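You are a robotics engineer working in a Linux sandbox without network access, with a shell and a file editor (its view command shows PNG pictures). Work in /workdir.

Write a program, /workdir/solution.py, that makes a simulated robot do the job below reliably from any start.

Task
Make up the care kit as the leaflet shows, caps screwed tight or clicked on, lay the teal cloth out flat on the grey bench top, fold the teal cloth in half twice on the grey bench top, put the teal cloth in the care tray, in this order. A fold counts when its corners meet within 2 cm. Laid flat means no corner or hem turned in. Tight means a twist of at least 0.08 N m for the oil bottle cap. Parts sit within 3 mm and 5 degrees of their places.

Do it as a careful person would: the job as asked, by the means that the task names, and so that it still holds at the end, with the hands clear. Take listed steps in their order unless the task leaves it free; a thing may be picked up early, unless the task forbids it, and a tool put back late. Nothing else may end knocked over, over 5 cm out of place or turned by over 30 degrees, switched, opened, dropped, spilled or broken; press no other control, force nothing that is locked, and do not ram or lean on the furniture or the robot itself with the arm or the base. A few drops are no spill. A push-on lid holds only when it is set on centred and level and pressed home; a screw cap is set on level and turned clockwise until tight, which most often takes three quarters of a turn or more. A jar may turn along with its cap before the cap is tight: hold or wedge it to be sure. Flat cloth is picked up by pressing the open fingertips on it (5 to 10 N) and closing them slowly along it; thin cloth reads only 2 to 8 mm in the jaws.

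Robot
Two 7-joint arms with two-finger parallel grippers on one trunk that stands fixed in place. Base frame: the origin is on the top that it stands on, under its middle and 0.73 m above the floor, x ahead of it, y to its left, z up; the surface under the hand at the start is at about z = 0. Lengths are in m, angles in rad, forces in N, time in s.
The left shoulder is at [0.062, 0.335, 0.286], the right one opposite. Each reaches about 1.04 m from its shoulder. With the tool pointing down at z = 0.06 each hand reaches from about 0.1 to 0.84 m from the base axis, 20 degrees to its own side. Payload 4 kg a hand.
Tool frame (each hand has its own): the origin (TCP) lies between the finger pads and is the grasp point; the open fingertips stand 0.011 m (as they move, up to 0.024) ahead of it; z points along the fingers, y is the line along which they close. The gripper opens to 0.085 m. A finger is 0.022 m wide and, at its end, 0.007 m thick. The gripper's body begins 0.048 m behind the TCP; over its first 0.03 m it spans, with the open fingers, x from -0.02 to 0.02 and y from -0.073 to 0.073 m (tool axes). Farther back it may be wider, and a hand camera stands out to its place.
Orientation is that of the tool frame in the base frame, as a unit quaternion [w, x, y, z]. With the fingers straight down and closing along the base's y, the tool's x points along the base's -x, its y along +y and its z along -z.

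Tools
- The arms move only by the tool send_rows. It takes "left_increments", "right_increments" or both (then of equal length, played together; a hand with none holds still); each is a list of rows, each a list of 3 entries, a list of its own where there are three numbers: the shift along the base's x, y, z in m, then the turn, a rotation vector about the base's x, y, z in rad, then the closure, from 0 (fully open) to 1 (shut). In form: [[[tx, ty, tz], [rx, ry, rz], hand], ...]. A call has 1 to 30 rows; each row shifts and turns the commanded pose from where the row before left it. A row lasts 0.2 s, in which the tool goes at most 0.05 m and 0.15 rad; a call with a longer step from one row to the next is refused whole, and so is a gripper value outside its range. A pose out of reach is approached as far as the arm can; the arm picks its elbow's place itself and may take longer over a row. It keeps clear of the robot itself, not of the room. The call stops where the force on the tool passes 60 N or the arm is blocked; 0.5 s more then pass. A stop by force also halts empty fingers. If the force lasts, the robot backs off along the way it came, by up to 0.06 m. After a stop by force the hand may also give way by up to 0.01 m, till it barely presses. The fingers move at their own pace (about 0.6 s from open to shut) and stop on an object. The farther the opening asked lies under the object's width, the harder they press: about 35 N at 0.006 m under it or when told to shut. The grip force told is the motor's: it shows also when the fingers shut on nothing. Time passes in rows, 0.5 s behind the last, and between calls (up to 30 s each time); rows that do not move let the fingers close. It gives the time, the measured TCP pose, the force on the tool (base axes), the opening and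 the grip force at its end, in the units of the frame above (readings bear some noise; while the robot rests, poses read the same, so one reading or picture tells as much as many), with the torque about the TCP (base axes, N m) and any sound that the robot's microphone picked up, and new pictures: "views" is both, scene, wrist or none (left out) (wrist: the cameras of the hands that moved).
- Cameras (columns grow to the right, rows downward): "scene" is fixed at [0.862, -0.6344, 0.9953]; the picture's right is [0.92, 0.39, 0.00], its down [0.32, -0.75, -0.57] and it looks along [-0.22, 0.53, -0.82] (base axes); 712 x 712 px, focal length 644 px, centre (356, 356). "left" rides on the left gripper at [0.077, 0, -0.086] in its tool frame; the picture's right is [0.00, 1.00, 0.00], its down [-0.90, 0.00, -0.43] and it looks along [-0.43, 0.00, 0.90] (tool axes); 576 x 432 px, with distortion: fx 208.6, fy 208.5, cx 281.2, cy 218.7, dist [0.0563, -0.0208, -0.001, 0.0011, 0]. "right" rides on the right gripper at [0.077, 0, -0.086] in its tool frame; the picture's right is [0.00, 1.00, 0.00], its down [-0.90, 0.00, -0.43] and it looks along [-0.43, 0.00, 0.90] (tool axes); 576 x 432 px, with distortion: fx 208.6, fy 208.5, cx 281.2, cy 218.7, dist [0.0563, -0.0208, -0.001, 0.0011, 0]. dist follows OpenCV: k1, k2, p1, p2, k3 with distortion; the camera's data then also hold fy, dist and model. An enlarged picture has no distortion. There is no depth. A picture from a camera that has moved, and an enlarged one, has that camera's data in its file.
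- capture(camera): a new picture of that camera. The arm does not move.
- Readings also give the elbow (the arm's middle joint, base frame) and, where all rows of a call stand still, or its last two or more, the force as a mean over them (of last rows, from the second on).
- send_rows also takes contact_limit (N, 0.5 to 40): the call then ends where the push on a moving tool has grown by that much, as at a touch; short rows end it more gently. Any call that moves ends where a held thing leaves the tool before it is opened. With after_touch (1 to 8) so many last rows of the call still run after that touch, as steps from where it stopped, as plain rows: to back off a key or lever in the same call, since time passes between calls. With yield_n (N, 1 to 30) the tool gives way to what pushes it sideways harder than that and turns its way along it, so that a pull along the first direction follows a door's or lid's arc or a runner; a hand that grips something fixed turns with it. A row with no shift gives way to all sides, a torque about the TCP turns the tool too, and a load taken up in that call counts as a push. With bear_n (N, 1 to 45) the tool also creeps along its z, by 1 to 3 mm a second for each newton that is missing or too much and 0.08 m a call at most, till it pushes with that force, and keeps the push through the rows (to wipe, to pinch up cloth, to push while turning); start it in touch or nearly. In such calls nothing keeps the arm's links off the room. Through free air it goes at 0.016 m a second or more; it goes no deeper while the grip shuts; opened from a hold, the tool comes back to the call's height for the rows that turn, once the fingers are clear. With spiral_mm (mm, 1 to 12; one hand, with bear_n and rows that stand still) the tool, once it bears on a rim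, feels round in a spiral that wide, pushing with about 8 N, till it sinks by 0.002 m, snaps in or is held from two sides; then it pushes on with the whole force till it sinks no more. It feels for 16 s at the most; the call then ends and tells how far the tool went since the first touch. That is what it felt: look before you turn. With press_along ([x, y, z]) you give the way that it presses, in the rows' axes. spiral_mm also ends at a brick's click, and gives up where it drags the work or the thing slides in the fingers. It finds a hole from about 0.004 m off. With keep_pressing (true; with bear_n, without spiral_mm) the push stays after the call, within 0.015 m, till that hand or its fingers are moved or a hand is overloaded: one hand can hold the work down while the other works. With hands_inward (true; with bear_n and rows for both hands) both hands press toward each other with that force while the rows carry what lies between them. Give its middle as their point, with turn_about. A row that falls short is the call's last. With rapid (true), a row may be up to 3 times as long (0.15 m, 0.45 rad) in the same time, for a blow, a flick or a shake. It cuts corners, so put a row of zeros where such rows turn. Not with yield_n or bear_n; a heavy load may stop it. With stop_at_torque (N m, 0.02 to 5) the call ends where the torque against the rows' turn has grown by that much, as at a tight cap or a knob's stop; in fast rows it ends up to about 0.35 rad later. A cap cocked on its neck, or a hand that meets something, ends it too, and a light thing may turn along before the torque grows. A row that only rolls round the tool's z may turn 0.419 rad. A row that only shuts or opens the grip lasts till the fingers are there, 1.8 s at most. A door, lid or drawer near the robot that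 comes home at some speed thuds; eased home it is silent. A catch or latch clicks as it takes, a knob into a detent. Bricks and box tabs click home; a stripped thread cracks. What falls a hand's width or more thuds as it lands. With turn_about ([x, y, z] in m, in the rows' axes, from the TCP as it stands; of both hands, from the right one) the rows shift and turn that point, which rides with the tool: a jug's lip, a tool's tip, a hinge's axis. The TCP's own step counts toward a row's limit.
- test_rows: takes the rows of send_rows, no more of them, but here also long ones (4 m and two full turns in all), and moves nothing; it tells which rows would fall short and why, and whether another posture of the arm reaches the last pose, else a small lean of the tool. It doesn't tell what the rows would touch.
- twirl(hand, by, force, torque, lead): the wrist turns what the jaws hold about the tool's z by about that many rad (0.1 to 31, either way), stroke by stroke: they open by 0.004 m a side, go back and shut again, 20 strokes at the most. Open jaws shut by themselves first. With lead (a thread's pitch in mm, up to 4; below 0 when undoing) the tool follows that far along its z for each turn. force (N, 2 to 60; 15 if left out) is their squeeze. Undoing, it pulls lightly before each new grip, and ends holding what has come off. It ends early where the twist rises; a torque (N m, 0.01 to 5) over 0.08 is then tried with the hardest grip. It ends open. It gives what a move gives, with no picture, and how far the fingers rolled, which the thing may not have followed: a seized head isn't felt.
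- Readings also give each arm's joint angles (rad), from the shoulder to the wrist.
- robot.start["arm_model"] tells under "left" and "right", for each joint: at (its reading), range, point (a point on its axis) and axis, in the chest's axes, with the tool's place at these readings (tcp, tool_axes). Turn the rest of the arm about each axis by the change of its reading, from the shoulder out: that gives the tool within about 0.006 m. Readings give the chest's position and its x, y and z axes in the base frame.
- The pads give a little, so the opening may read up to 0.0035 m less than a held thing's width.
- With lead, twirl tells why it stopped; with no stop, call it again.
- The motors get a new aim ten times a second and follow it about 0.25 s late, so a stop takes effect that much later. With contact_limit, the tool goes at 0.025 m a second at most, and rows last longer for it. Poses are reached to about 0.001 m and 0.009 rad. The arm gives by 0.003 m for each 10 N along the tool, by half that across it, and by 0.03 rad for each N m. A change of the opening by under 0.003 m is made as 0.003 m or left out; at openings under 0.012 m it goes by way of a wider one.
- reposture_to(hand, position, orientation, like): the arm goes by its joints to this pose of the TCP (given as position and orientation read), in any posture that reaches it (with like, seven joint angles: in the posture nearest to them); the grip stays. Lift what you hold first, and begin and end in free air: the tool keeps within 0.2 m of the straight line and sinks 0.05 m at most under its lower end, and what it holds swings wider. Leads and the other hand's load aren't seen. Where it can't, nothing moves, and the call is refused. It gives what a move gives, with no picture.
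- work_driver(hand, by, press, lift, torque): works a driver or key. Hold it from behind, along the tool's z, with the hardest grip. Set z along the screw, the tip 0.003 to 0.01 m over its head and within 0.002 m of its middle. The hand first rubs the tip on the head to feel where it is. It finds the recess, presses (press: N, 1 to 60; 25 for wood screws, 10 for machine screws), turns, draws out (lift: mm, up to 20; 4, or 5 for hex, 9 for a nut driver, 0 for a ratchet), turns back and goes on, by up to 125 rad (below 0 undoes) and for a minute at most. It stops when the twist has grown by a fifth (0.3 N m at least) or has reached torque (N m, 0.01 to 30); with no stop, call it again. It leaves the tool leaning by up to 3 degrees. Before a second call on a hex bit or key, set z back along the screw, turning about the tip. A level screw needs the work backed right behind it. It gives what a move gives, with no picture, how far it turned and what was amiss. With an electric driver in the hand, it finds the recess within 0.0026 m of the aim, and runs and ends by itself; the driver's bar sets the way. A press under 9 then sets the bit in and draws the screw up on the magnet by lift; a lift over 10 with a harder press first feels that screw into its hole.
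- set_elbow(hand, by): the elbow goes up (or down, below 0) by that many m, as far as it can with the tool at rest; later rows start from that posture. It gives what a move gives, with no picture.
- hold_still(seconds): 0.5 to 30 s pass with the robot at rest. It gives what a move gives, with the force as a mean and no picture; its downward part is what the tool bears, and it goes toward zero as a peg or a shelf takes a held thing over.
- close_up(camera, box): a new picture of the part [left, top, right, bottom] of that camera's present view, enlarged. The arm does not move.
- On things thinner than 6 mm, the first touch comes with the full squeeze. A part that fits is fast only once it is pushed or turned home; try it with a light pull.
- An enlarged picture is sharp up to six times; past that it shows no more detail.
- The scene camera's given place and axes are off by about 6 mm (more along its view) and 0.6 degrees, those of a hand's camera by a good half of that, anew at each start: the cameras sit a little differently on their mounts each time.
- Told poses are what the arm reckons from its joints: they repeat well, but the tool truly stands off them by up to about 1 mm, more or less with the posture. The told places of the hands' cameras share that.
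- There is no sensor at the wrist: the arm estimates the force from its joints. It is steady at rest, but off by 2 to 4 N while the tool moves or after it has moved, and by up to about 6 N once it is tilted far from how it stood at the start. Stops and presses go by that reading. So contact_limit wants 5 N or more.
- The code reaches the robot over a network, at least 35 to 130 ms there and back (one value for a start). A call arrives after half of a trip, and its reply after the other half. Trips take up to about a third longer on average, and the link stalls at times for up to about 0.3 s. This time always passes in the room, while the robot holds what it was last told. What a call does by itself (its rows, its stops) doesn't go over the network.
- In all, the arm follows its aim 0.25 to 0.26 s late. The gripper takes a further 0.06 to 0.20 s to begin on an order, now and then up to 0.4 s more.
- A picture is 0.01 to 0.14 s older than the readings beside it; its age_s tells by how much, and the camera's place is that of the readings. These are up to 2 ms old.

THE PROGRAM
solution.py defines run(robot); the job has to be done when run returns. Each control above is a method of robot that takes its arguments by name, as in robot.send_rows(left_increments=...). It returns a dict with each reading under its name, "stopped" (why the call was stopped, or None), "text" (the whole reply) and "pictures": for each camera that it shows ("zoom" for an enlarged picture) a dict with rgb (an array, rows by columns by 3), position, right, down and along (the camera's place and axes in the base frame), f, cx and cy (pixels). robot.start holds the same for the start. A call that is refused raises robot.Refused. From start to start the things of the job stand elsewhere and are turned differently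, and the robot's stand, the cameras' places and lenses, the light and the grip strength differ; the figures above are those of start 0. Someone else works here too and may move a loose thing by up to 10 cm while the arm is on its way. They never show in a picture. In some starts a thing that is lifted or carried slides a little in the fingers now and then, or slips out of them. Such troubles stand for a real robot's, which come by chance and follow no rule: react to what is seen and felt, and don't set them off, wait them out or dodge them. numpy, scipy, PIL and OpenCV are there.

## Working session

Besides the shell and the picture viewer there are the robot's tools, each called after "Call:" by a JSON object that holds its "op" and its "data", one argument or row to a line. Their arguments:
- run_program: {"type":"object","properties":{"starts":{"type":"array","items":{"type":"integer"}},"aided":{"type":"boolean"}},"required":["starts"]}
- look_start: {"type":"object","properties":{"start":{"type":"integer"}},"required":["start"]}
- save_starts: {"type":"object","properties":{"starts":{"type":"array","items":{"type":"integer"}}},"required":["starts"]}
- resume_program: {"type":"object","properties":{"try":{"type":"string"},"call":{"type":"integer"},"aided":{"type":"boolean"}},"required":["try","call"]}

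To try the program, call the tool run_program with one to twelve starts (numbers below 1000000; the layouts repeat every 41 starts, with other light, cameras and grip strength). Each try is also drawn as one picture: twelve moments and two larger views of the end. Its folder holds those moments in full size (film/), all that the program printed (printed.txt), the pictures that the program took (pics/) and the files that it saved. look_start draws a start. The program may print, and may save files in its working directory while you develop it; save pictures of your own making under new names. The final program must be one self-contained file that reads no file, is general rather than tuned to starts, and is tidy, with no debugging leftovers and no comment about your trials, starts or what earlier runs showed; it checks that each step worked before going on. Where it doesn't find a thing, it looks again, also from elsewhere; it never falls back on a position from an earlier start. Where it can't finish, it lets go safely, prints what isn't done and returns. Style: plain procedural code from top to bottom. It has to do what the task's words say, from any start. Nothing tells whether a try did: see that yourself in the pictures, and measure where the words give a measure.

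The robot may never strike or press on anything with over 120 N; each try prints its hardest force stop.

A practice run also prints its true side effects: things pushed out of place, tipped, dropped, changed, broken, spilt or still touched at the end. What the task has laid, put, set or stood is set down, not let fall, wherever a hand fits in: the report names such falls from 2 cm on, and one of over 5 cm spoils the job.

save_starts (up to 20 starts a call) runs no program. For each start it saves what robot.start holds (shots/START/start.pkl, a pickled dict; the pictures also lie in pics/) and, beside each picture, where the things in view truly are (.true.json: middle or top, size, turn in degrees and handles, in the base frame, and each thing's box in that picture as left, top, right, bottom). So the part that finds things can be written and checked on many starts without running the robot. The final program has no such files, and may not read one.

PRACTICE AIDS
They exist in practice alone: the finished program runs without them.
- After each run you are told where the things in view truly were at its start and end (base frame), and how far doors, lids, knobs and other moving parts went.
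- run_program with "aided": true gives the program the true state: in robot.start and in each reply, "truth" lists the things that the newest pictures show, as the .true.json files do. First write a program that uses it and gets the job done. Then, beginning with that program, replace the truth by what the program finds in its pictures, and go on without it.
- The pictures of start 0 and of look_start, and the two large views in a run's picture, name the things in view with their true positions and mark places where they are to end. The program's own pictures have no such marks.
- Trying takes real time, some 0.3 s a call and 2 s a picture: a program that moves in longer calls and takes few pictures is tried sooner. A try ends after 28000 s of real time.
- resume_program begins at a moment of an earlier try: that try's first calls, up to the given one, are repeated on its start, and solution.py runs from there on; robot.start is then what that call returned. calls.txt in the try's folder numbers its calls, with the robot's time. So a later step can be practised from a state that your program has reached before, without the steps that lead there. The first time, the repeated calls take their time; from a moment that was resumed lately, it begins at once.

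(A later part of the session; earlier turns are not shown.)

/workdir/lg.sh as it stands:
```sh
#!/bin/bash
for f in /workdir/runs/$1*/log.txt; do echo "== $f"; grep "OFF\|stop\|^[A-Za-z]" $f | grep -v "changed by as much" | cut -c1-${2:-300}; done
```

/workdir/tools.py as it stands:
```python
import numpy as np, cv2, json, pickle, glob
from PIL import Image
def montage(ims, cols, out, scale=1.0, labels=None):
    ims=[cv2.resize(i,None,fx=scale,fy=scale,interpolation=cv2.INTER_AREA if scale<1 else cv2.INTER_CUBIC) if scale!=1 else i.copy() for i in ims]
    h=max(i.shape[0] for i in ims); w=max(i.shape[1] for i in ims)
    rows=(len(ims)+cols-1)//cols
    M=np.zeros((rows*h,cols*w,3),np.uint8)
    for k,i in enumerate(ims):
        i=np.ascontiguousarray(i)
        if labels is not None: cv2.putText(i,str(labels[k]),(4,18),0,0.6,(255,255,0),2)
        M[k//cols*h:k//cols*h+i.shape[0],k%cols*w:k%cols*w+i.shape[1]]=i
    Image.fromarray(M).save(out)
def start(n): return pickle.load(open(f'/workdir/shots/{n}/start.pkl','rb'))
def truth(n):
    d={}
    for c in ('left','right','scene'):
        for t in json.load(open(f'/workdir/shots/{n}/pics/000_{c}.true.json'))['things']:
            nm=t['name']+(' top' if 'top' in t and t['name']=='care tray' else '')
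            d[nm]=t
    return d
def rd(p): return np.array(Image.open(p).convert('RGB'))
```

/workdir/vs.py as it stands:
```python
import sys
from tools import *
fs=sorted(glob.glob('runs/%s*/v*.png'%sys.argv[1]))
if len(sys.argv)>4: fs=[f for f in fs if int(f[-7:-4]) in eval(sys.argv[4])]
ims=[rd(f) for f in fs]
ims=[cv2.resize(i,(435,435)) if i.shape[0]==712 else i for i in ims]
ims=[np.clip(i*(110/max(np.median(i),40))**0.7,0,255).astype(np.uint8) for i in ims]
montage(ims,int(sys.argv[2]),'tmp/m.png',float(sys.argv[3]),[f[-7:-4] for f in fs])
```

Call:
{"op": "run_program", "data": {
  "starts": [1,3,7,8,12,13,16,18,29],
  "aided": true
}}

```text
start 1: the program ran to its end; ended at 59 s after 49 calls; force stops 0; side effects: none; picture: runs/014_start1/film.png
truly, at the start (base frame, m): care tray middle [0.51, 0.302, 0.015], turned 3.0 degrees; beeswax tin middle [0.644, 0.518, 0.028], turned 90.0 degrees; wood soap bottle middle [0.543, 0.498, 0.054], turned 166.0 degrees; worktop oil bottle middle [0.402, 0.519, 0.05], turned -90.0 degrees; oil bottle cap middle [0.49, 0.476, 0.014], turned 15.0 degrees; soap bottle cap middle [0.587, 0.57, 0.018], turned -74.0 degrees; beeswax tin lid middle [0.566, 0.67, 0.007], turned 134.0 degrees; teal cloth middle [0.559, 0.095, 0.02], its own corners [[0.616, 0.002, 0.002], [0.604, 0.099, 0.007], [0.438, 0.151, 0.004], [0.611, 0.097, 0.008]], 17% lying open; grey bench top top [0.34, 0.162, 0.0], turned 90.0 degrees; care tray top [0.511, 0.267, 0.006], turned 3.0 degrees; worktop care leaflet middle [0.26, 0.162, 0.133], turned 90.0 degrees; beige shorts middle [0.217, 0.605, 0.037], its own corners (two of the hem, then the upper outer ends) [[0.226, 0.656, 0.005], [0.107, 0.649, 0.005],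 [0.094, 0.54, 0.009], [0.243, 0.515, 0.007]], the middle of its top edge [0.139, 0.586, 0.005], 19% lying open; care goods board middle [0.56, 0.55, 0.004], turned 90.0 degrees; clothes tub middle [0.204, 0.611, 0.03], turned 180.0 degrees
truly, at the end (base frame, m): care tray middle [0.51, 0.302, 0.015], turned 3.0 degrees; beeswax tin middle [0.644, 0.518, 0.028], turned 90.0 degrees; wood soap bottle middle [0.543, 0.498, 0.054], turned 166.0 degrees; worktop oil bottle middle [0.402, 0.519, 0.05], turned -90.0 degrees; oil bottle cap middle [0.49, 0.476, 0.014], turned 15.0 degrees; soap bottle cap middle [0.587, 0.57, 0.018], turned -74.0 degrees; beeswax tin lid middle [0.566, 0.67, 0.007], turned 134.0 degrees; teal cloth middle [0.559, 0.095, 0.02], its own corners [[0.616, 0.002, 0.002], [0.604, 0.099, 0.007], [0.438, 0.151, 0.004], [0.611, 0.097, 0.008]], 17% lying open; grey bench top top [0.34, 0.162, 0.0], turned 90.0 degrees; care tray top [0.511, 0.267, 0.006], turned 3.0 degrees; worktop care leaflet middle [0.26, 0.162, 0.133], turned 90.0 degrees; care goods board middle [0.56, 0.55, 0.004], turned 90.0 degrees; laser bracket middle [0.76, 0.773, 0.311], slid to -0.0 (shut 0.0, open 0.16); beige shorts middle [0.217, 0.605, 0.037], its own corners (two of the hem, then the upper outer ends) [[0.226, 0.656, 0.005], [0.107, 0.649, 0.005], [0.094, 0.54, 0.009], [0.243, 0.515, 0.007]], the middle of its top edge [0.139, 0.586, 0.005], 19% lying open
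truly, parts that move: laser bracket slides from 0 (shut) to 160 (open) mm: -0 at the start, -0 to -0 on the way, -0 at the end; laser pole crank turns from 0 (shut) to 2880 (open) degrees: -0 at the start, -0 to -0 on the way, -0 at the end; blue quick clamp release tab slides from 0 (shut) to 4 (open) mm: -0 at the start, -0 to -0 on the way, -0 at the end

start 3: the program ran to its end; ended at 67 s after 49 calls; force stops 0; side effects: none; picture: runs/014_start3/film.png
truly, at the start (base frame, m): care tray middle [0.564, 0.303, 0.015], turned 98.0 degrees; beeswax tin middle [0.694, 0.55, 0.026], turned -90.0 degrees; wood soap bottle middle [0.56, 0.464, 0.054], turned 90.0 degrees; worktop oil bottle middle [0.476, 0.464, 0.061], turned 90.0 degrees; oil bottle cap middle [0.444, 0.518, 0.017], turned 32.0 degrees; soap bottle cap middle [0.614, 0.62, 0.01], turned -170.0 degrees; beeswax tin lid middle [0.528, 0.57, 0.013], turned -32.0 degrees; teal cloth middle [0.506, -0.011, 0.021], its own corners [[0.542, -0.131, 0.004], [0.509, -0.019, 0.001], [0.405, 0.068, 0.001], [0.566, -0.012, 0.011]], 21% lying open; grey bench top top [0.34, 0.113, 0.0], turned 90.0 degrees; care tray top [0.598, 0.308, 0.006], turned 98.0 degrees; worktop care leaflet middle [0.26, 0.112, 0.133], turned 90.0 degrees; care goods board middle [0.56, 0.5, 0.004], turned 90.0 degrees; beige shorts middle [0.217, 0.555, 0.037], its own corners (two of the hem, then the upper outer ends) [[0.226, 0.606, 0.005], [0.107, 0.599, 0.005], [0.094, 0.49, 0.009], [0.244, 0.465, 0.007]], the middle of its top edge [0.139, 0.536, 0.005], 19% lying open; clothes tub middle [0.205, 0.561, 0.03], turned -180.0 degrees
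truly, at the end (base frame, m): care tray middle [0.564, 0.303, 0.015], turned 98.0 degrees; beeswax tin middle [0.694, 0.55, 0.026], turned -90.0 degrees; wood soap bottle middle [0.56, 0.464, 0.054], turned 90.0 degrees; worktop oil bottle middle [0.476, 0.464, 0.061], turned 90.0 degrees; oil bottle cap middle [0.444, 0.518, 0.017], turned 32.0 degrees; soap bottle cap middle [0.614, 0.62, 0.01], turned -170.0 degrees; beeswax tin lid middle [0.528, 0.57, 0.013], turned -32.0 degrees; teal cloth middle [0.506, -0.011, 0.021], its own corners [[0.542, -0.131, 0.004], [0.509, -0.019, 0.001], [0.405, 0.068, 0.001], [0.566, -0.012, 0.011]], 21% lying open; grey bench top top [0.34, 0.113, 0.0], turned 90.0 degrees; care tray top [0.598, 0.308, 0.006], turned 98.0 degrees; worktop care leaflet middle [0.26, 0.112, 0.133], turned 90.0 degrees; care goods board middle [0.56, 0.5, 0.004], turned 90.0 degrees; laser bracket middle [0.76, 0.723, 0.311], slid to -0.0 (shut 0.0, open 0.16); pegs box middle [0.543, 0.114, -0.159], turned 90.0 degrees; beige shorts middle [0.217, 0.555, 0.037], its own corners (two of the hem, then the upper outer ends) [[0.226, 0.606, 0.005], [0.107, 0.599, 0.005], [0.094, 0.49, 0.009], [0.244, 0.465, 0.007]], the middle of its top edge [0.139, 0.536, 0.005], 19% lying open; hinges box middle [0.505, 0.016, -0.154], turned -180.0 degrees
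truly, parts that move: laser bracket slides from 0 (shut) to 160 (open) mm: -0 at the start, -0 to -0 on the way, -0 at the end; laser pole crank turns from 0 (shut) to 2880 (open) degrees: -0 at the start, -0 to -0 on the way, -0 at the end; blue quick clamp sliding jaw slides from 0 (shut) to 120 (open) mm: 70 at the start, 70 to 70 on the way, 70 at the end

start 7: the program ran to its end; ended at 62 s after 55 calls; force stops 0; side effects: none; picture: runs/014_start7/film.png
truly, at the start (base frame, m): care tray middle [0.522, 0.293, 0.015], turned 90.0 degrees; beeswax tin middle [0.696, 0.457, 0.026], turned -31.0 degrees; wood soap bottle middle [0.56, 0.464, 0.054], turned 90.0 degrees; worktop oil bottle middle [0.476, 0.464, 0.061], turned 90.0 degrees; oil bottle cap middle [0.476, 0.538, 0.017], turned 90.0 degrees; soap bottle cap middle [0.536, 0.602, 0.01], turned 90.0 degrees; beeswax tin lid middle [0.624, 0.617, 0.007], turned 33.0 degrees; teal cloth middle [0.499, 0.015, 0.018], its own corners [[0.541, -0.095, 0.001], [0.521, 0.005, 0.002], [0.387, 0.109, 0.001], [0.567, 0.026, 0.01]], 23% lying open; grey bench top top [0.34, 0.113, 0.0], turned 90.0 degrees; care tray top [0.557, 0.293, 0.006], turned 90.0 degrees; worktop care leaflet middle [0.26, 0.112, 0.133], turned 90.0 degrees; care goods board middle [0.56, 0.5, 0.004], turned 90.0 degrees; laser bracket middle [0.76, 0.723, 0.311], slid to -0.0 (shut 0.0, open 0.16); beige shorts middle [0.217, 0.555, 0.037], its own corners (two of the hem, then the upper outer ends) [[0.226, 0.606, 0.005], [0.107, 0.599, 0.005], [0.094, 0.49, 0.009], [0.244, 0.465, 0.007]], the middle of its top edge [0.139, 0.536, 0.005], 19% lying open; clothes tub middle [0.205, 0.561, 0.03],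 turned -180.0 degrees; blue quick clamp release tab middle [0.507, 0.941, 0.163], slid to -0.0 (shut 0.0, open 0.004)
truly, at the end (base frame, m): care tray middle [0.522, 0.293, 0.015], turned 90.0 degrees; beeswax tin middle [0.696, 0.457, 0.026], turned -31.0 degrees; wood soap bottle middle [0.56, 0.464, 0.054], turned 90.0 degrees; worktop oil bottle middle [0.476, 0.464, 0.061], turned 90.0 degrees; oil bottle cap middle [0.476, 0.538, 0.017], turned 90.0 degrees; soap bottle cap middle [0.536, 0.602, 0.01], turned 90.0 degrees; beeswax tin lid middle [0.624, 0.617, 0.007], turned 33.0 degrees; teal cloth middle [0.499, 0.015, 0.018], its own corners [[0.541, -0.095, 0.001], [0.521, 0.005, 0.002], [0.387, 0.109, 0.001], [0.567, 0.026, 0.01]], 23% lying open; grey bench top top [0.34, 0.113, 0.0], turned 90.0 degrees; care tray top [0.557, 0.293, 0.006], turned 90.0 degrees; worktop care leaflet middle [0.26, 0.112, 0.133], turned 90.0 degrees; care goods board middle [0.56, 0.5, 0.004], turned 90.0 degrees; laser bracket middle [0.76, 0.723, 0.311], slid to -0.0 (shut 0.0, open 0.16); beige shorts middle [0.217, 0.555, 0.037], its own corners (two of the hem, then the upper outer ends) [[0.226, 0.606, 0.005], [0.107, 0.599, 0.005], [0.094, 0.49, 0.009], [0.244, 0.465, 0.007]], the middle of its top edge [0.139, 0.536, 0.005], 19% lying open; clothes tub middle [0.205, 0.561, 0.03], turned -180.0 degrees; laser pole crank middle [0.822, 0.78, 0.2], turned to -0.0 degrees (shut 0.0, open 2880.0)
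truly, parts that move: laser bracket slides from 0 (shut) to 160 (open) mm: -0 at the start, -0 to -0 on the way, -0 at the end; blue quick clamp release tab slides from 0 (shut) to 4 (open) mm: -0 at the start, -0 to -0 on the way, -0 at the end; laser pole crank turns from 0 (shut) to 2880 (open) degrees: -0 at the start, -0 to -0 on the way, -0 at the end; blue quick clamp sliding jaw slides from 0 (shut) to 120 (open) mm: 70 at the start, 70 to 70 on the way, 70 at the end

start 8: the program ran to its end; ended at 59 s after 48 calls; force stops 0; side effects: none; picture: runs/014_start8/film.png
truly, at the start (base frame, m): care tray middle [0.539, 0.219, 0.015], turned 31.0 degrees; beeswax tin middle [0.681, 0.454, 0.028], turned -71.0 degrees; wood soap bottle middle [0.605, 0.364, 0.018], turned 179.0 degrees; worktop oil bottle middle [0.476, 0.464, 0.061], turned 90.0 degrees; oil bottle cap middle [0.464, 0.522, 0.017], turned 176.0 degrees; soap bottle cap middle [0.562, 0.613, 0.01], turned -135.0 degrees; beeswax tin lid middle [0.637, 0.571, 0.013], turned -73.0 degrees; teal cloth middle [0.568, 0.038, 0.03], its own corners [[0.606, -0.071, 0.001], [0.582, 0.052, 0.001], [0.492, 0.162, 0.007], [0.615, 0.039, 0.02]], 19% lying open; grey bench top top [0.34, 0.113, 0.0], turned 90.0 degrees; care tray top [0.557, 0.189, 0.006], turned 31.0 degrees; worktop care leaflet middle [0.26, 0.112, 0.133], turned 90.0 degrees; care goods board middle [0.56, 0.5, 0.004], turned 90.0 degrees; beige shorts middle [0.217, 0.555, 0.037], its own corners (two of the hem, then the upper outer ends) [[0.226, 0.606, 0.005], [0.107, 0.599, 0.005], [0.094, 0.49, 0.009], [0.244, 0.465, 0.007]], the middle of its top edge [0.139, 0.536, 0.005], 19% lying open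; clothes tub middle [0.205, 0.561, 0.03], turned -180.0 degrees; laser bracket middle [0.76, 0.723, 0.311], slid to -0.0 (shut 0.0, open 0.16)
truly, at the end (base frame, m): care tray middle [0.539, 0.219, 0.015], turned 31.0 degrees; beeswax tin middle [0.681, 0.454, 0.028], turned -71.0 degrees; wood soap bottle middle [0.605, 0.364, 0.018], turned 179.0 degrees; worktop oil bottle middle [0.476, 0.464, 0.061], turned 90.0 degrees; oil bottle cap middle [0.464, 0.522, 0.017], turned 176.0 degrees; soap bottle cap middle [0.562, 0.613, 0.01], turned -135.0 degrees; beeswax tin lid middle [0.637, 0.571, 0.013], turned -73.0 degrees; teal cloth middle [0.568, 0.038, 0.03], its own corners [[0.606, -0.071, 0.001], [0.582, 0.052, 0.001], [0.492, 0.162, 0.007], [0.615, 0.039, 0.02]], 19% lying open; grey bench top top [0.34, 0.113, 0.0], turned 90.0 degrees; care tray top [0.557, 0.189, 0.006], turned 31.0 degrees; worktop care leaflet middle [0.26, 0.112, 0.133], turned 90.0 degrees; care goods board middle [0.56, 0.5, 0.004], turned 90.0 degrees; laser bracket middle [0.76, 0.723, 0.311], slid to -0.0 (shut 0.0, open 0.16); beige shorts middle [0.217, 0.555, 0.037], its own corners (two of the hem, then the upper outer ends) [[0.226, 0.606, 0.005], [0.107, 0.599, 0.005], [0.094, 0.49, 0.009], [0.244, 0.465, 0.007]], the middle of its top edge [0.139, 0.536, 0.005], 19% lying open; clothes tub middle [0.205, 0.561, 0.03], turned -180.0 degrees; laser pole crank middle [0.822, 0.78, 0.2], turned to -0.0 degrees (shut 0.0, open 2880.0)
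truly, parts that move: laser bracket slides from 0 (shut) to 160 (open) mm: -0 at the start, -0 to -0 on the way, -0 at the end; laser pole crank turns from 0 (shut) to 2880 (open) degrees: -0 at the start, -0 to -0 on the way, -0 at the end; blue quick clamp release tab slides from 0 (shut) to 4 (open) mm: -0 at the start, -0 to -0 on the way, -0 at the end; blue quick clamp sliding jaw slides from 0 (shut) to 120 (open) mm: 70 at the start, 70 to 70 on the way, 70 at the end

start 12: the program ran to its end; ended at 53 s after 49 calls; force stops 0; side effects: none; picture: runs/014_start12/film.png
truly, at the start (base frame, m): care tray middle [0.516, 0.238, 0.015], turned -85.0 degrees; beeswax tin middle [0.689, 0.518, 0.026], turned 75.0 degrees; wood soap bottle middle [0.526, 0.443, 0.054], turned 168.0 degrees; worktop oil bottle middle [0.62, 0.442, 0.061], turned 21.0 degrees; oil bottle cap middle [0.456, 0.483, 0.017], turned 159.0 degrees; soap bottle cap middle [0.6, 0.614, 0.01], turned -81.0 degrees; beeswax tin lid middle [0.537, 0.541, 0.015], turned -49.0 degrees; teal cloth middle [0.502, -0.002, 0.02], its own corners [[0.537, -0.11, 0.001], [0.511, -0.012, 0.002], [0.402, 0.063, 0.001], [0.544, -0.01, 0.04]], 19% lying open; grey bench top top [0.34, 0.113, 0.0], turned 90.0 degrees; care tray top [0.481, 0.235, 0.006], turned -85.0 degrees; worktop care leaflet middle [0.26, 0.112, 0.133], turned 90.0 degrees; care goods board middle [0.552, 0.497, 0.004], turned 88.0 degrees; beige shorts middle [0.217, 0.555, 0.037], its own corners (two of the hem, then the upper outer ends) [[0.226, 0.606, 0.005], [0.107, 0.599, 0.005], [0.094, 0.49, 0.009], [0.244, 0.465, 0.007]], the middle of its top edge [0.139, 0.536, 0.005], 19% lying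 open; clothes tub middle [0.205, 0.561, 0.03], turned -180.0 degrees; laser bracket middle [0.76, 0.723, 0.311], slid to -0.0 (shut 0.0, open 0.16)
truly, at the end (base frame, m): care tray middle [0.516, 0.238, 0.015], turned -85.0 degrees; beeswax tin middle [0.689, 0.518, 0.026], turned 75.0 degrees; wood soap bottle middle [0.526, 0.443, 0.054], turned 168.0 degrees; worktop oil bottle middle [0.62, 0.442, 0.061], turned 21.0 degrees; oil bottle cap middle [0.456, 0.483, 0.017], turned 159.0 degrees; soap bottle cap middle [0.6, 0.614, 0.01], turned -81.0 degrees; beeswax tin lid middle [0.537, 0.541, 0.015], turned -49.0 degrees; teal cloth middle [0.502, -0.002, 0.02], its own corners [[0.537, -0.11, 0.001], [0.511, -0.012, 0.002], [0.402, 0.063, 0.001], [0.544, -0.01, 0.04]], 19% lying open; grey bench top top [0.34, 0.113, 0.0], turned 90.0 degrees; care tray top [0.481, 0.235, 0.006], turned -85.0 degrees; worktop care leaflet middle [0.26, 0.112, 0.133], turned 90.0 degrees; care goods board middle [0.552, 0.497, 0.004], turned 88.0 degrees; laser bracket middle [0.76, 0.723, 0.311], slid to -0.0 (shut 0.0, open 0.16); beige shorts middle [0.217, 0.555, 0.037], its own corners (two of the hem, then the upper outer ends) [[0.226, 0.606, 0.005], [0.107, 0.599, 0.005], [0.094, 0.49, 0.009], [0.244, 0.465, 0.007]], the middle of its top edge [0.139, 0.536, 0.005], 19% lying open; clothes tub middle [0.205, 0.561, 0.03], turned -180.0 degrees; laser pole crank middle [0.822, 0.78, 0.2], turned to -0.0 degrees (shut 0.0, open 2880.0)
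truly, parts that move: laser bracket slides from 0 (shut) to 160 (open) mm: -0 at the start, -0 to -0 on the way, -0 at the end; laser pole crank turns from 0 (shut) to 2880 (open) degrees: -0 at the start, -0 to -0 on the way, -0 at the end; blue quick clamp release tab slides from 0 (shut) to 4 (open) mm: -0 at the start, -0 to -0 on the way, -0 at the end; blue quick clamp sliding jaw slides from 0 (shut) to 120 (open) mm: 70 at the start, 70 to 70 on the way, 70 at the end

start 13: the program ran to its end; ended at 57 s after 48 calls; force stops 0; side effects: none; picture: runs/014_start13/film.png
truly, at the start (base frame, m): care tray middle [0.547, 0.239, 0.015], turned -6.0 degrees; beeswax tin middle [0.655, 0.446, 0.028], turned -129.0 degrees; wood soap bottle middle [0.538, 0.443, 0.054], turned -13.0 degrees; worktop oil bottle middle [0.475, 0.48, 0.061], turned 153.0 degrees; oil bottle cap middle [0.467, 0.572, 0.014], turned -67.0 degrees; soap bottle cap middle [0.545, 0.548, 0.018], turned -145.0 degrees; beeswax tin lid middle [0.613, 0.582, 0.011], turned -4.0 degrees; teal cloth middle [0.588, 0.032, 0.022], its own corners [[0.641, -0.058, 0.001], [0.612, 0.039, 0.001], [0.487, 0.11, 0.001], [0.633, 0.023, 0.045]], 16% lying open; grey bench top top [0.34, 0.113, 0.0], turned 90.0 degrees; care tray top [0.543, 0.204, 0.006], turned -6.0 degrees; worktop care leaflet middle [0.26, 0.112, 0.133], turned 90.0 degrees; care goods board middle [0.56, 0.5, 0.004], turned 90.0 degrees; laser bracket middle [0.76, 0.723, 0.311], slid to -0.0 (shut 0.0, open 0.16); beige shorts middle [0.217, 0.555, 0.037], its own corners (two of the hem, then the upper outer ends) [[0.226, 0.606, 0.005], [0.107, 0.599, 0.005], [0.094, 0.49, 0.009], [0.244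, 0.465, 0.007]], the middle of its top edge [0.139, 0.536, 0.005], 19% lying open; clothes tub middle [0.205, 0.561, 0.03], turned -180.0 degrees
truly, at the end (base frame, m): care tray middle [0.547, 0.239, 0.015], turned -6.0 degrees; beeswax tin middle [0.655, 0.446, 0.028], turned -129.0 degrees; wood soap bottle middle [0.538, 0.443, 0.054], turned -13.0 degrees; worktop oil bottle middle [0.475, 0.48, 0.061], turned 153.0 degrees; oil bottle cap middle [0.467, 0.572, 0.014], turned -67.0 degrees; soap bottle cap middle [0.545, 0.548, 0.018], turned -145.0 degrees; beeswax tin lid middle [0.613, 0.582, 0.011], turned -4.0 degrees; teal cloth middle [0.588, 0.032, 0.022], its own corners [[0.641, -0.058, 0.001], [0.612, 0.039, 0.001], [0.487, 0.11, 0.001], [0.633, 0.023, 0.045]], 16% lying open; grey bench top top [0.34, 0.113, 0.0], turned 90.0 degrees; care tray top [0.543, 0.204, 0.006], turned -6.0 degrees; worktop care leaflet middle [0.26, 0.112, 0.133], turned 90.0 degrees; care goods board middle [0.56, 0.5, 0.004], turned 90.0 degrees; laser bracket middle [0.76, 0.723, 0.311], slid to -0.0 (shut 0.0, open 0.16); beige shorts middle [0.217, 0.555, 0.037], its own corners (two of the hem, then the upper outer ends) [[0.226, 0.606, 0.005], [0.107, 0.599, 0.005], [0.094, 0.49, 0.009], [0.244, 0.465, 0.007]], the middle of its top edge [0.139, 0.536, 0.005], 19% lying open; clothes tub middle [0.205, 0.561, 0.03], turned -180.0 degrees; laser pole crank middle [0.822, 0.78, 0.2], turned to -0.0 degrees (shut 0.0, open 2880.0)
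truly, parts that move: laser bracket slides from 0 (shut) to 160 (open) mm: -0 at the start, -0 to -0 on the way, -0 at the end; laser pole crank turns from 0 (shut) to 2880 (open) degrees: -0 at the start, -0 to -0 on the way, -0 at the end; blue quick clamp release tab slides from 0 (shut) to 4 (open) mm: -0 at the start, -0 to -0 on the way, -0 at the end

start 16: the program ran to its end; ended at 57 s after 48 calls; force stops 0; side effects: none; picture: runs/014_start16/film.png
truly, at the start (base frame, m): care tray middle [0.536, 0.301, 0.015], turned 95.0 degrees; beeswax tin middle [0.698, 0.477, 0.025], turned -30.0 degrees; wood soap bottle middle [0.68, 0.633, 0.018], turned 180.0 degrees; worktop oil bottle middle [0.496, 0.532, 0.061], turned 19.0 degrees; oil bottle cap middle [0.439, 0.52, 0.017], turned -98.0 degrees; soap bottle cap middle [0.609, 0.523, 0.018], turned 36.0 degrees; beeswax tin lid middle [0.587, 0.62, 0.007], turned 120.0 degrees; teal cloth middle [0.468, 0.029, 0.017], its own corners [[0.515, -0.08, 0.003], [0.513, 0.022, 0.001], [0.36, 0.101, 0.001], [0.486, 0.016, 0.039]], 20% lying open; grey bench top top [0.34, 0.112, 0.0], turned 90.0 degrees; care tray top [0.571, 0.304, 0.006], turned 95.0 degrees; worktop care leaflet middle [0.26, 0.112, 0.133], turned 90.0 degrees; care goods board middle [0.56, 0.5, 0.004], turned 90.0 degrees; laser bracket middle [0.76, 0.723, 0.311], slid to -0.0 (shut 0.0, open 0.16); beige shorts middle [0.217, 0.555, 0.037], its own corners (two of the hem, then the upper outer ends) [[0.227, 0.606, 0.005], [0.107, 0.599, 0.005], [0.095, 0.49, 0.009], [0.244, 0.465, 0.007]], the middle of its top edge [0.14, 0.536, 0.005], 19% lying open; clothes tub middle [0.205, 0.561, 0.03],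 turned 180.0 degrees; laser pole crank middle [0.823, 0.78, 0.2], turned to -0.0 degrees (shut 0.0, open 2880.0)
truly, at the end (base frame, m): care tray middle [0.536, 0.301, 0.015], turned 95.0 degrees; beeswax tin middle [0.698, 0.477, 0.025], turned -30.0 degrees; wood soap bottle middle [0.68, 0.633, 0.018], turned 180.0 degrees; worktop oil bottle middle [0.496, 0.532, 0.061], turned 19.0 degrees; oil bottle cap middle [0.439, 0.52, 0.017], turned -98.0 degrees; soap bottle cap middle [0.609, 0.523, 0.018], turned 36.0 degrees; beeswax tin lid middle [0.587, 0.62, 0.007], turned 120.0 degrees; teal cloth middle [0.468, 0.029, 0.017], its own corners [[0.515, -0.08, 0.003], [0.513, 0.022, 0.001], [0.36, 0.101, 0.001], [0.486, 0.016, 0.039]], 20% lying open; grey bench top top [0.34, 0.112, 0.0], turned 90.0 degrees; care tray top [0.571, 0.304, 0.006], turned 95.0 degrees; worktop care leaflet middle [0.26, 0.112, 0.133], turned 90.0 degrees; care goods board middle [0.56, 0.5, 0.004], turned 90.0 degrees; laser bracket middle [0.76, 0.723, 0.311], slid to -0.0 (shut 0.0, open 0.16); beige shorts middle [0.217, 0.555, 0.037], its own corners (two of the hem, then the upper outer ends) [[0.227, 0.606, 0.005], [0.107, 0.599, 0.005], [0.095, 0.49, 0.009], [0.244, 0.465, 0.007]], the middle of its top edge [0.14, 0.536, 0.005], 19% lying open; clothes tub middle [0.205, 0.561, 0.03], turned 180.0 degrees; laser pole crank middle [0.823, 0.78, 0.2], turned to -0.0 degrees (shut 0.0, open 2880.0)
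truly, parts that move: laser bracket slides from 0 (shut) to 160 (open) mm: -0 at the start, -0 to -0 on the way, -0 at the end; laser pole crank turns from 0 (shut) to 2880 (open) degrees: -0 at the start, -0 to -0 on the way, -0 at the end; blue quick clamp release tab slides from 0 (shut) to 4 (open) mm: -0 at the start, -0 to -0 on the way, -0 at the end; blue quick clamp sliding jaw slides from 0 (shut) to 120 (open) mm: 70 at the start, 70 to 70 on the way, 70 at the end

start 18: the program ran to its end; ended at 68 s after 49 calls; force stops 0; side effects: none; picture: runs/014_start18/film.png
truly, at the start (base frame, m): care tray middle [0.558, 0.297, 0.015], turned 85.0 degrees; beeswax tin middle [0.644, 0.468, 0.028], turned 90.0 degrees; wood soap bottle middle [0.56, 0.464, 0.054], turned 90.0 degrees; worktop oil bottle middle [0.476, 0.464, 0.061], turned 90.0 degrees; oil bottle cap middle [0.431, 0.571, 0.013], turned -20.0 degrees; soap bottle cap middle [0.509, 0.607, 0.01], turned 30.0 degrees; beeswax tin lid middle [0.615, 0.536, 0.015], turned 90.0 degrees; teal cloth middle [0.493, -0.006, 0.017], its own corners [[0.53, -0.121, 0.004], [0.524, -0.017, 0.001], [0.397, 0.052, 0.001], [0.462, -0.047, 0.011]], 23% lying open; grey bench top top [0.34, 0.112, 0.0], turned 90.0 degrees; care tray top [0.592, 0.295, 0.006], turned 85.0 degrees; pilot drill battery release button middle [0.272, 0.941, 0.191], slid to -0.0 (shut 0.0, open 0.004); cabinet screwdriver battery release button middle [0.14, 0.931, 0.191], slid to -0.0 (shut 0.0, open 0.004); pilot drill middle [0.269, 1.009, 0.288], turned 2.0 degrees; pilot drill battery middle [0.27, 1.0, 0.176], turned 2.0 degrees; blue quick clamp middle [0.495, 0.934, 0.163], turned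 90.0 degrees; cabinet screwdriver battery middle [0.14, 0.99, 0.176], turned 0.0 degrees
truly, at the end (base frame, m): care tray middle [0.558, 0.297, 0.015], turned 85.0 degrees; beeswax tin middle [0.644, 0.468, 0.028], turned 90.0 degrees; wood soap bottle middle [0.56, 0.464, 0.054], turned 90.0 degrees; worktop oil bottle middle [0.476, 0.464, 0.061], turned 90.0 degrees; oil bottle cap middle [0.431, 0.571, 0.013], turned -20.0 degrees; soap bottle cap middle [0.509, 0.607, 0.01], turned 30.0 degrees; beeswax tin lid middle [0.615, 0.536, 0.015], turned 90.0 degrees; teal cloth middle [0.493, -0.006, 0.017], its own corners [[0.53, -0.121, 0.004], [0.524, -0.017, 0.001], [0.397, 0.052, 0.001], [0.462, -0.047, 0.011]], 23% lying open; grey bench top top [0.34, 0.112, 0.0], turned 90.0 degrees; care tray top [0.592, 0.295, 0.006], turned 85.0 degrees; worktop care leaflet middle [0.26, 0.112, 0.133], turned 90.0 degrees; care goods board middle [0.56, 0.5, 0.004], turned 90.0 degrees; laser bracket middle [0.76, 0.723, 0.311], slid to -0.0 (shut 0.0, open 0.16); beige shorts middle [0.217, 0.555, 0.037], its own corners (two of the hem, then the upper outer ends) [[0.227, 0.606, 0.005], [0.107, 0.599, 0.005], [0.095, 0.49, 0.009], [0.244, 0.465, 0.007]], the middle of its top edge [0.14, 0.536, 0.005], 19% lying open; clothes tub middle [0.205, 0.561, 0.03], turned 180.0 degrees; laser pole crank middle [0.823, 0.78, 0.2], turned to -0.0 degrees (shut 0.0, open 2880.0)
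truly, parts that move: pilot drill battery release button slides from 0 (shut) to 4 (open) mm: -0 at the start, -0 to -0 on the way, -0 at the end; cabinet screwdriver battery release button slides from 0 (shut) to 4 (open) mm: -0 at the start, -0 to -0 on the way, -0 at the end; laser bracket slides from 0 (shut) to 160 (open) mm: -0 at the start, -0 to -0 on the way, -0 at the end; laser pole crank turns from 0 (shut) to 2880 (open) degrees: -0 at the start, -0 to -0 on the way, -0 at the end; blue quick clamp release tab slides from 0 (shut) to 4 (open) mm: -0 at the start, -0 to -0 on the way, -0 at the end

start 29: the program ran to its end; ended at 66 s after 49 calls; force stops 0; side effects: none; picture: runs/014_start29/film.png
truly, at the start (base frame, m): care tray middle [0.549, 0.266, 0.015], turned 8.0 degrees; beeswax tin middle [0.676, 0.493, 0.028], turned 33.0 degrees; wood soap bottle middle [0.554, 0.451, 0.054], turned -161.0 degrees; worktop oil bottle middle [0.397, 0.518, 0.054], turned -90.0 degrees; oil bottle cap middle [0.494, 0.573, 0.014], turned -172.0 degrees; soap bottle cap middle [0.567, 0.589, 0.013], turned -1.0 degrees; beeswax tin lid middle [0.64, 0.586, 0.011], turned -61.0 degrees; teal cloth middle [0.575, 0.013, 0.018], its own corners [[0.641, -0.086, 0.001], [0.6, 0.0, 0.002], [0.46, 0.068, 0.001], [0.631, 0.044, 0.001]], 23% lying open; grey bench top top [0.34, 0.113, 0.0], turned 90.0 degrees; care tray top [0.553, 0.232, 0.006], turned 8.0 degrees; worktop care leaflet middle [0.26, 0.112, 0.133], turned 90.0 degrees; care goods board middle [0.56, 0.5, 0.004], turned 90.0 degrees; beige shorts middle [0.216, 0.555, 0.037], its own corners (two of the hem, then the upper outer ends) [[0.226, 0.606, 0.005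], [0.105, 0.599, 0.005], [0.093, 0.49, 0.009], [0.243, 0.466, 0.007]], the middle of its top edge [0.138, 0.537, 0.005], 19% lying open; clothes tub middle [0.204, 0.561, 0.03], turned -180.0 degrees
truly, at the end (base frame, m): care tray middle [0.549, 0.266, 0.015], turned 8.0 degrees; beeswax tin middle [0.676, 0.493, 0.028], turned 33.0 degrees; wood soap bottle middle [0.554, 0.451, 0.054], turned -161.0 degrees; worktop oil bottle middle [0.397, 0.518, 0.054], turned -90.0 degrees; oil bottle cap middle [0.494, 0.573, 0.014], turned -172.0 degrees; soap bottle cap middle [0.567, 0.589, 0.013], turned -1.0 degrees; beeswax tin lid middle [0.64, 0.586, 0.011], turned -61.0 degrees; teal cloth middle [0.575, 0.013, 0.018], its own corners [[0.641, -0.086, 0.001], [0.6, 0.0, 0.002], [0.46, 0.068, 0.001], [0.631, 0.044, 0.001]], 23% lying open; grey bench top top [0.34, 0.113, 0.0], turned 90.0 degrees; care tray top [0.553, 0.232, 0.006], turned 8.0 degrees; worktop care leaflet middle [0.26, 0.112, 0.133], turned 90.0 degrees; care goods board middle [0.56, 0.5, 0.004], turned 90.0 degrees; laser bracket middle [0.76, 0.723, 0.311], slid to -0.0 (shut 0.0, open 0.16); beige shorts middle [0.216, 0.555, 0.037], its own corners (two of the hem, then the upper outer ends) [[0.226, 0.606, 0.005], [0.105, 0.599, 0.005], [0.093, 0.49, 0.009], [0.243, 0.466, 0.007]], the middle of its top edge [0.138, 0.537, 0.005], 19% lying open; clothes tub middle [0.204, 0.561, 0.03], turned -180.0 degrees; laser pole crank middle [0.822, 0.78, 0.2], turned to -0.0 degrees (shut 0.0, open 2880.0)
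truly, parts that move: laser bracket slides from 0 (shut) to 160 (open) mm: -0 at the start, -0 to -0 on the way, -0 at the end; laser pole crank turns from 0 (shut) to 2880 (open) degrees: -0 at the start, -0 to -0 on the way, -0 at the end; blue quick clamp release tab slides from 0 (shut) to 4 (open) mm: -0 at the start, -0 to -0 on the way, -0 at the end
```

```bash
cd /workdir; ./lg.sh 014 200 | grep -v "^Q" | head -50; grep "^Q" runs/014_start{3,7}/log.txt;  python3 vs.py 014_start7 6 0.45
```

```text
== /workdir/runs/014_start1/log.txt
== /workdir/runs/014_start12/log.txt
== /workdir/runs/014_start13/log.txt
== /workdir/runs/014_start16/log.txt
== /workdir/runs/014_start18/log.txt
right_moment: [-0.04, 0.26, -0.08]
right_finger_gap: 0.0852
right_grip_force: 0.0
right_joint angles: [-0.056, 0.162, -0.325, 1.616, 0.052, 1.37, 2.866]
right_elbow: [0.1261, -0.3391, 0.7011]
chest position: [-0.0, 0.0001, 0.2857]
chest axes: [[1.0, 0.0, 0.0], [0.0, 1.0, 0.0], [0.0, 0.0, 1.0]] [0.223, 0.363, 0.635, 1.395, -0.215, 1.452, 0.405]
== /workdir/runs/014_start29/log.txt
right_moment: [-0.07, 0.38, 0.07]
right_finger_gap: 0.0851
right_grip_force: 0.0
right_joint angles: [0.353, 0.141, 0.162, 1.63, -0.023, 1.37, 2.955]
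right_elbow: [0.119, -0.3141, 0.7019]
chest position: [-0.0001, 0.0001, 0.2858]
chest axes: [[1.0, 0.0, 0.0], [0.0, 1.0, 0.0], [0.0, 0.0, 1.0]] [0.23, 0.365, 0.646, 1.395, -0.216, 1.454, 0.408]
== /workdir/runs/014_start3/log.txt
right_moment: [0.16, -0.07, -0.04]
right_finger_gap: 0.0851
right_grip_force: 0.0
right_joint angles: [0.321, 0.143, 0.12, 1.63, -0.017, 1.37, 2.946]
right_elbow: [0.1191, -0.3158, 0.702]
chest position: [0.0002, 0.0, 0.2858]
chest axes: [[1.0, 0.0, 0.0], [0.0, 1.0, 0.0], [0.0, 0.0, 1.0]] [0.253, 0.367, 0.677, 1.398, -0.225, 1.454, 0.419]
== /workdir/runs/014_start7/log.txt
== /workdir/runs/014_start8/log.txt
runs/014_start3/log.txt:Q [0.476, 0.712, 1.354, 1.276, -0.693, 1.655, -2.405]
runs/014_start3/log.txt:Q [0.241, 0.548, 0.955, 1.286, -0.442, 1.518, -0.911]
runs/014_start3/log.txt:Q [0.173, 0.419, 0.576, 1.353, -0.223, 1.433, 0.391]
runs/014_start3/log.txt:Q [0.103, 0.389, 0.218, 1.349, -0.08, 1.41, 1.684]
runs/014_start7/log.txt:Q [0.171, 0.485, 0.607, 1.265, -0.271, 1.473, -2.735]
runs/014_start7/log.txt:Q [-0.124, 0.443, 0.284, 1.272, -0.124, 1.442, -1.171]
runs/014_start7/log.txt:Q [-0.225, 0.396, -0.051, 1.333, 0.021, 1.41, 0.175]
runs/014_start7/log.txt:Q [-0.286, 0.422, -0.393, 1.33, 0.162, 1.419, 1.47]
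```

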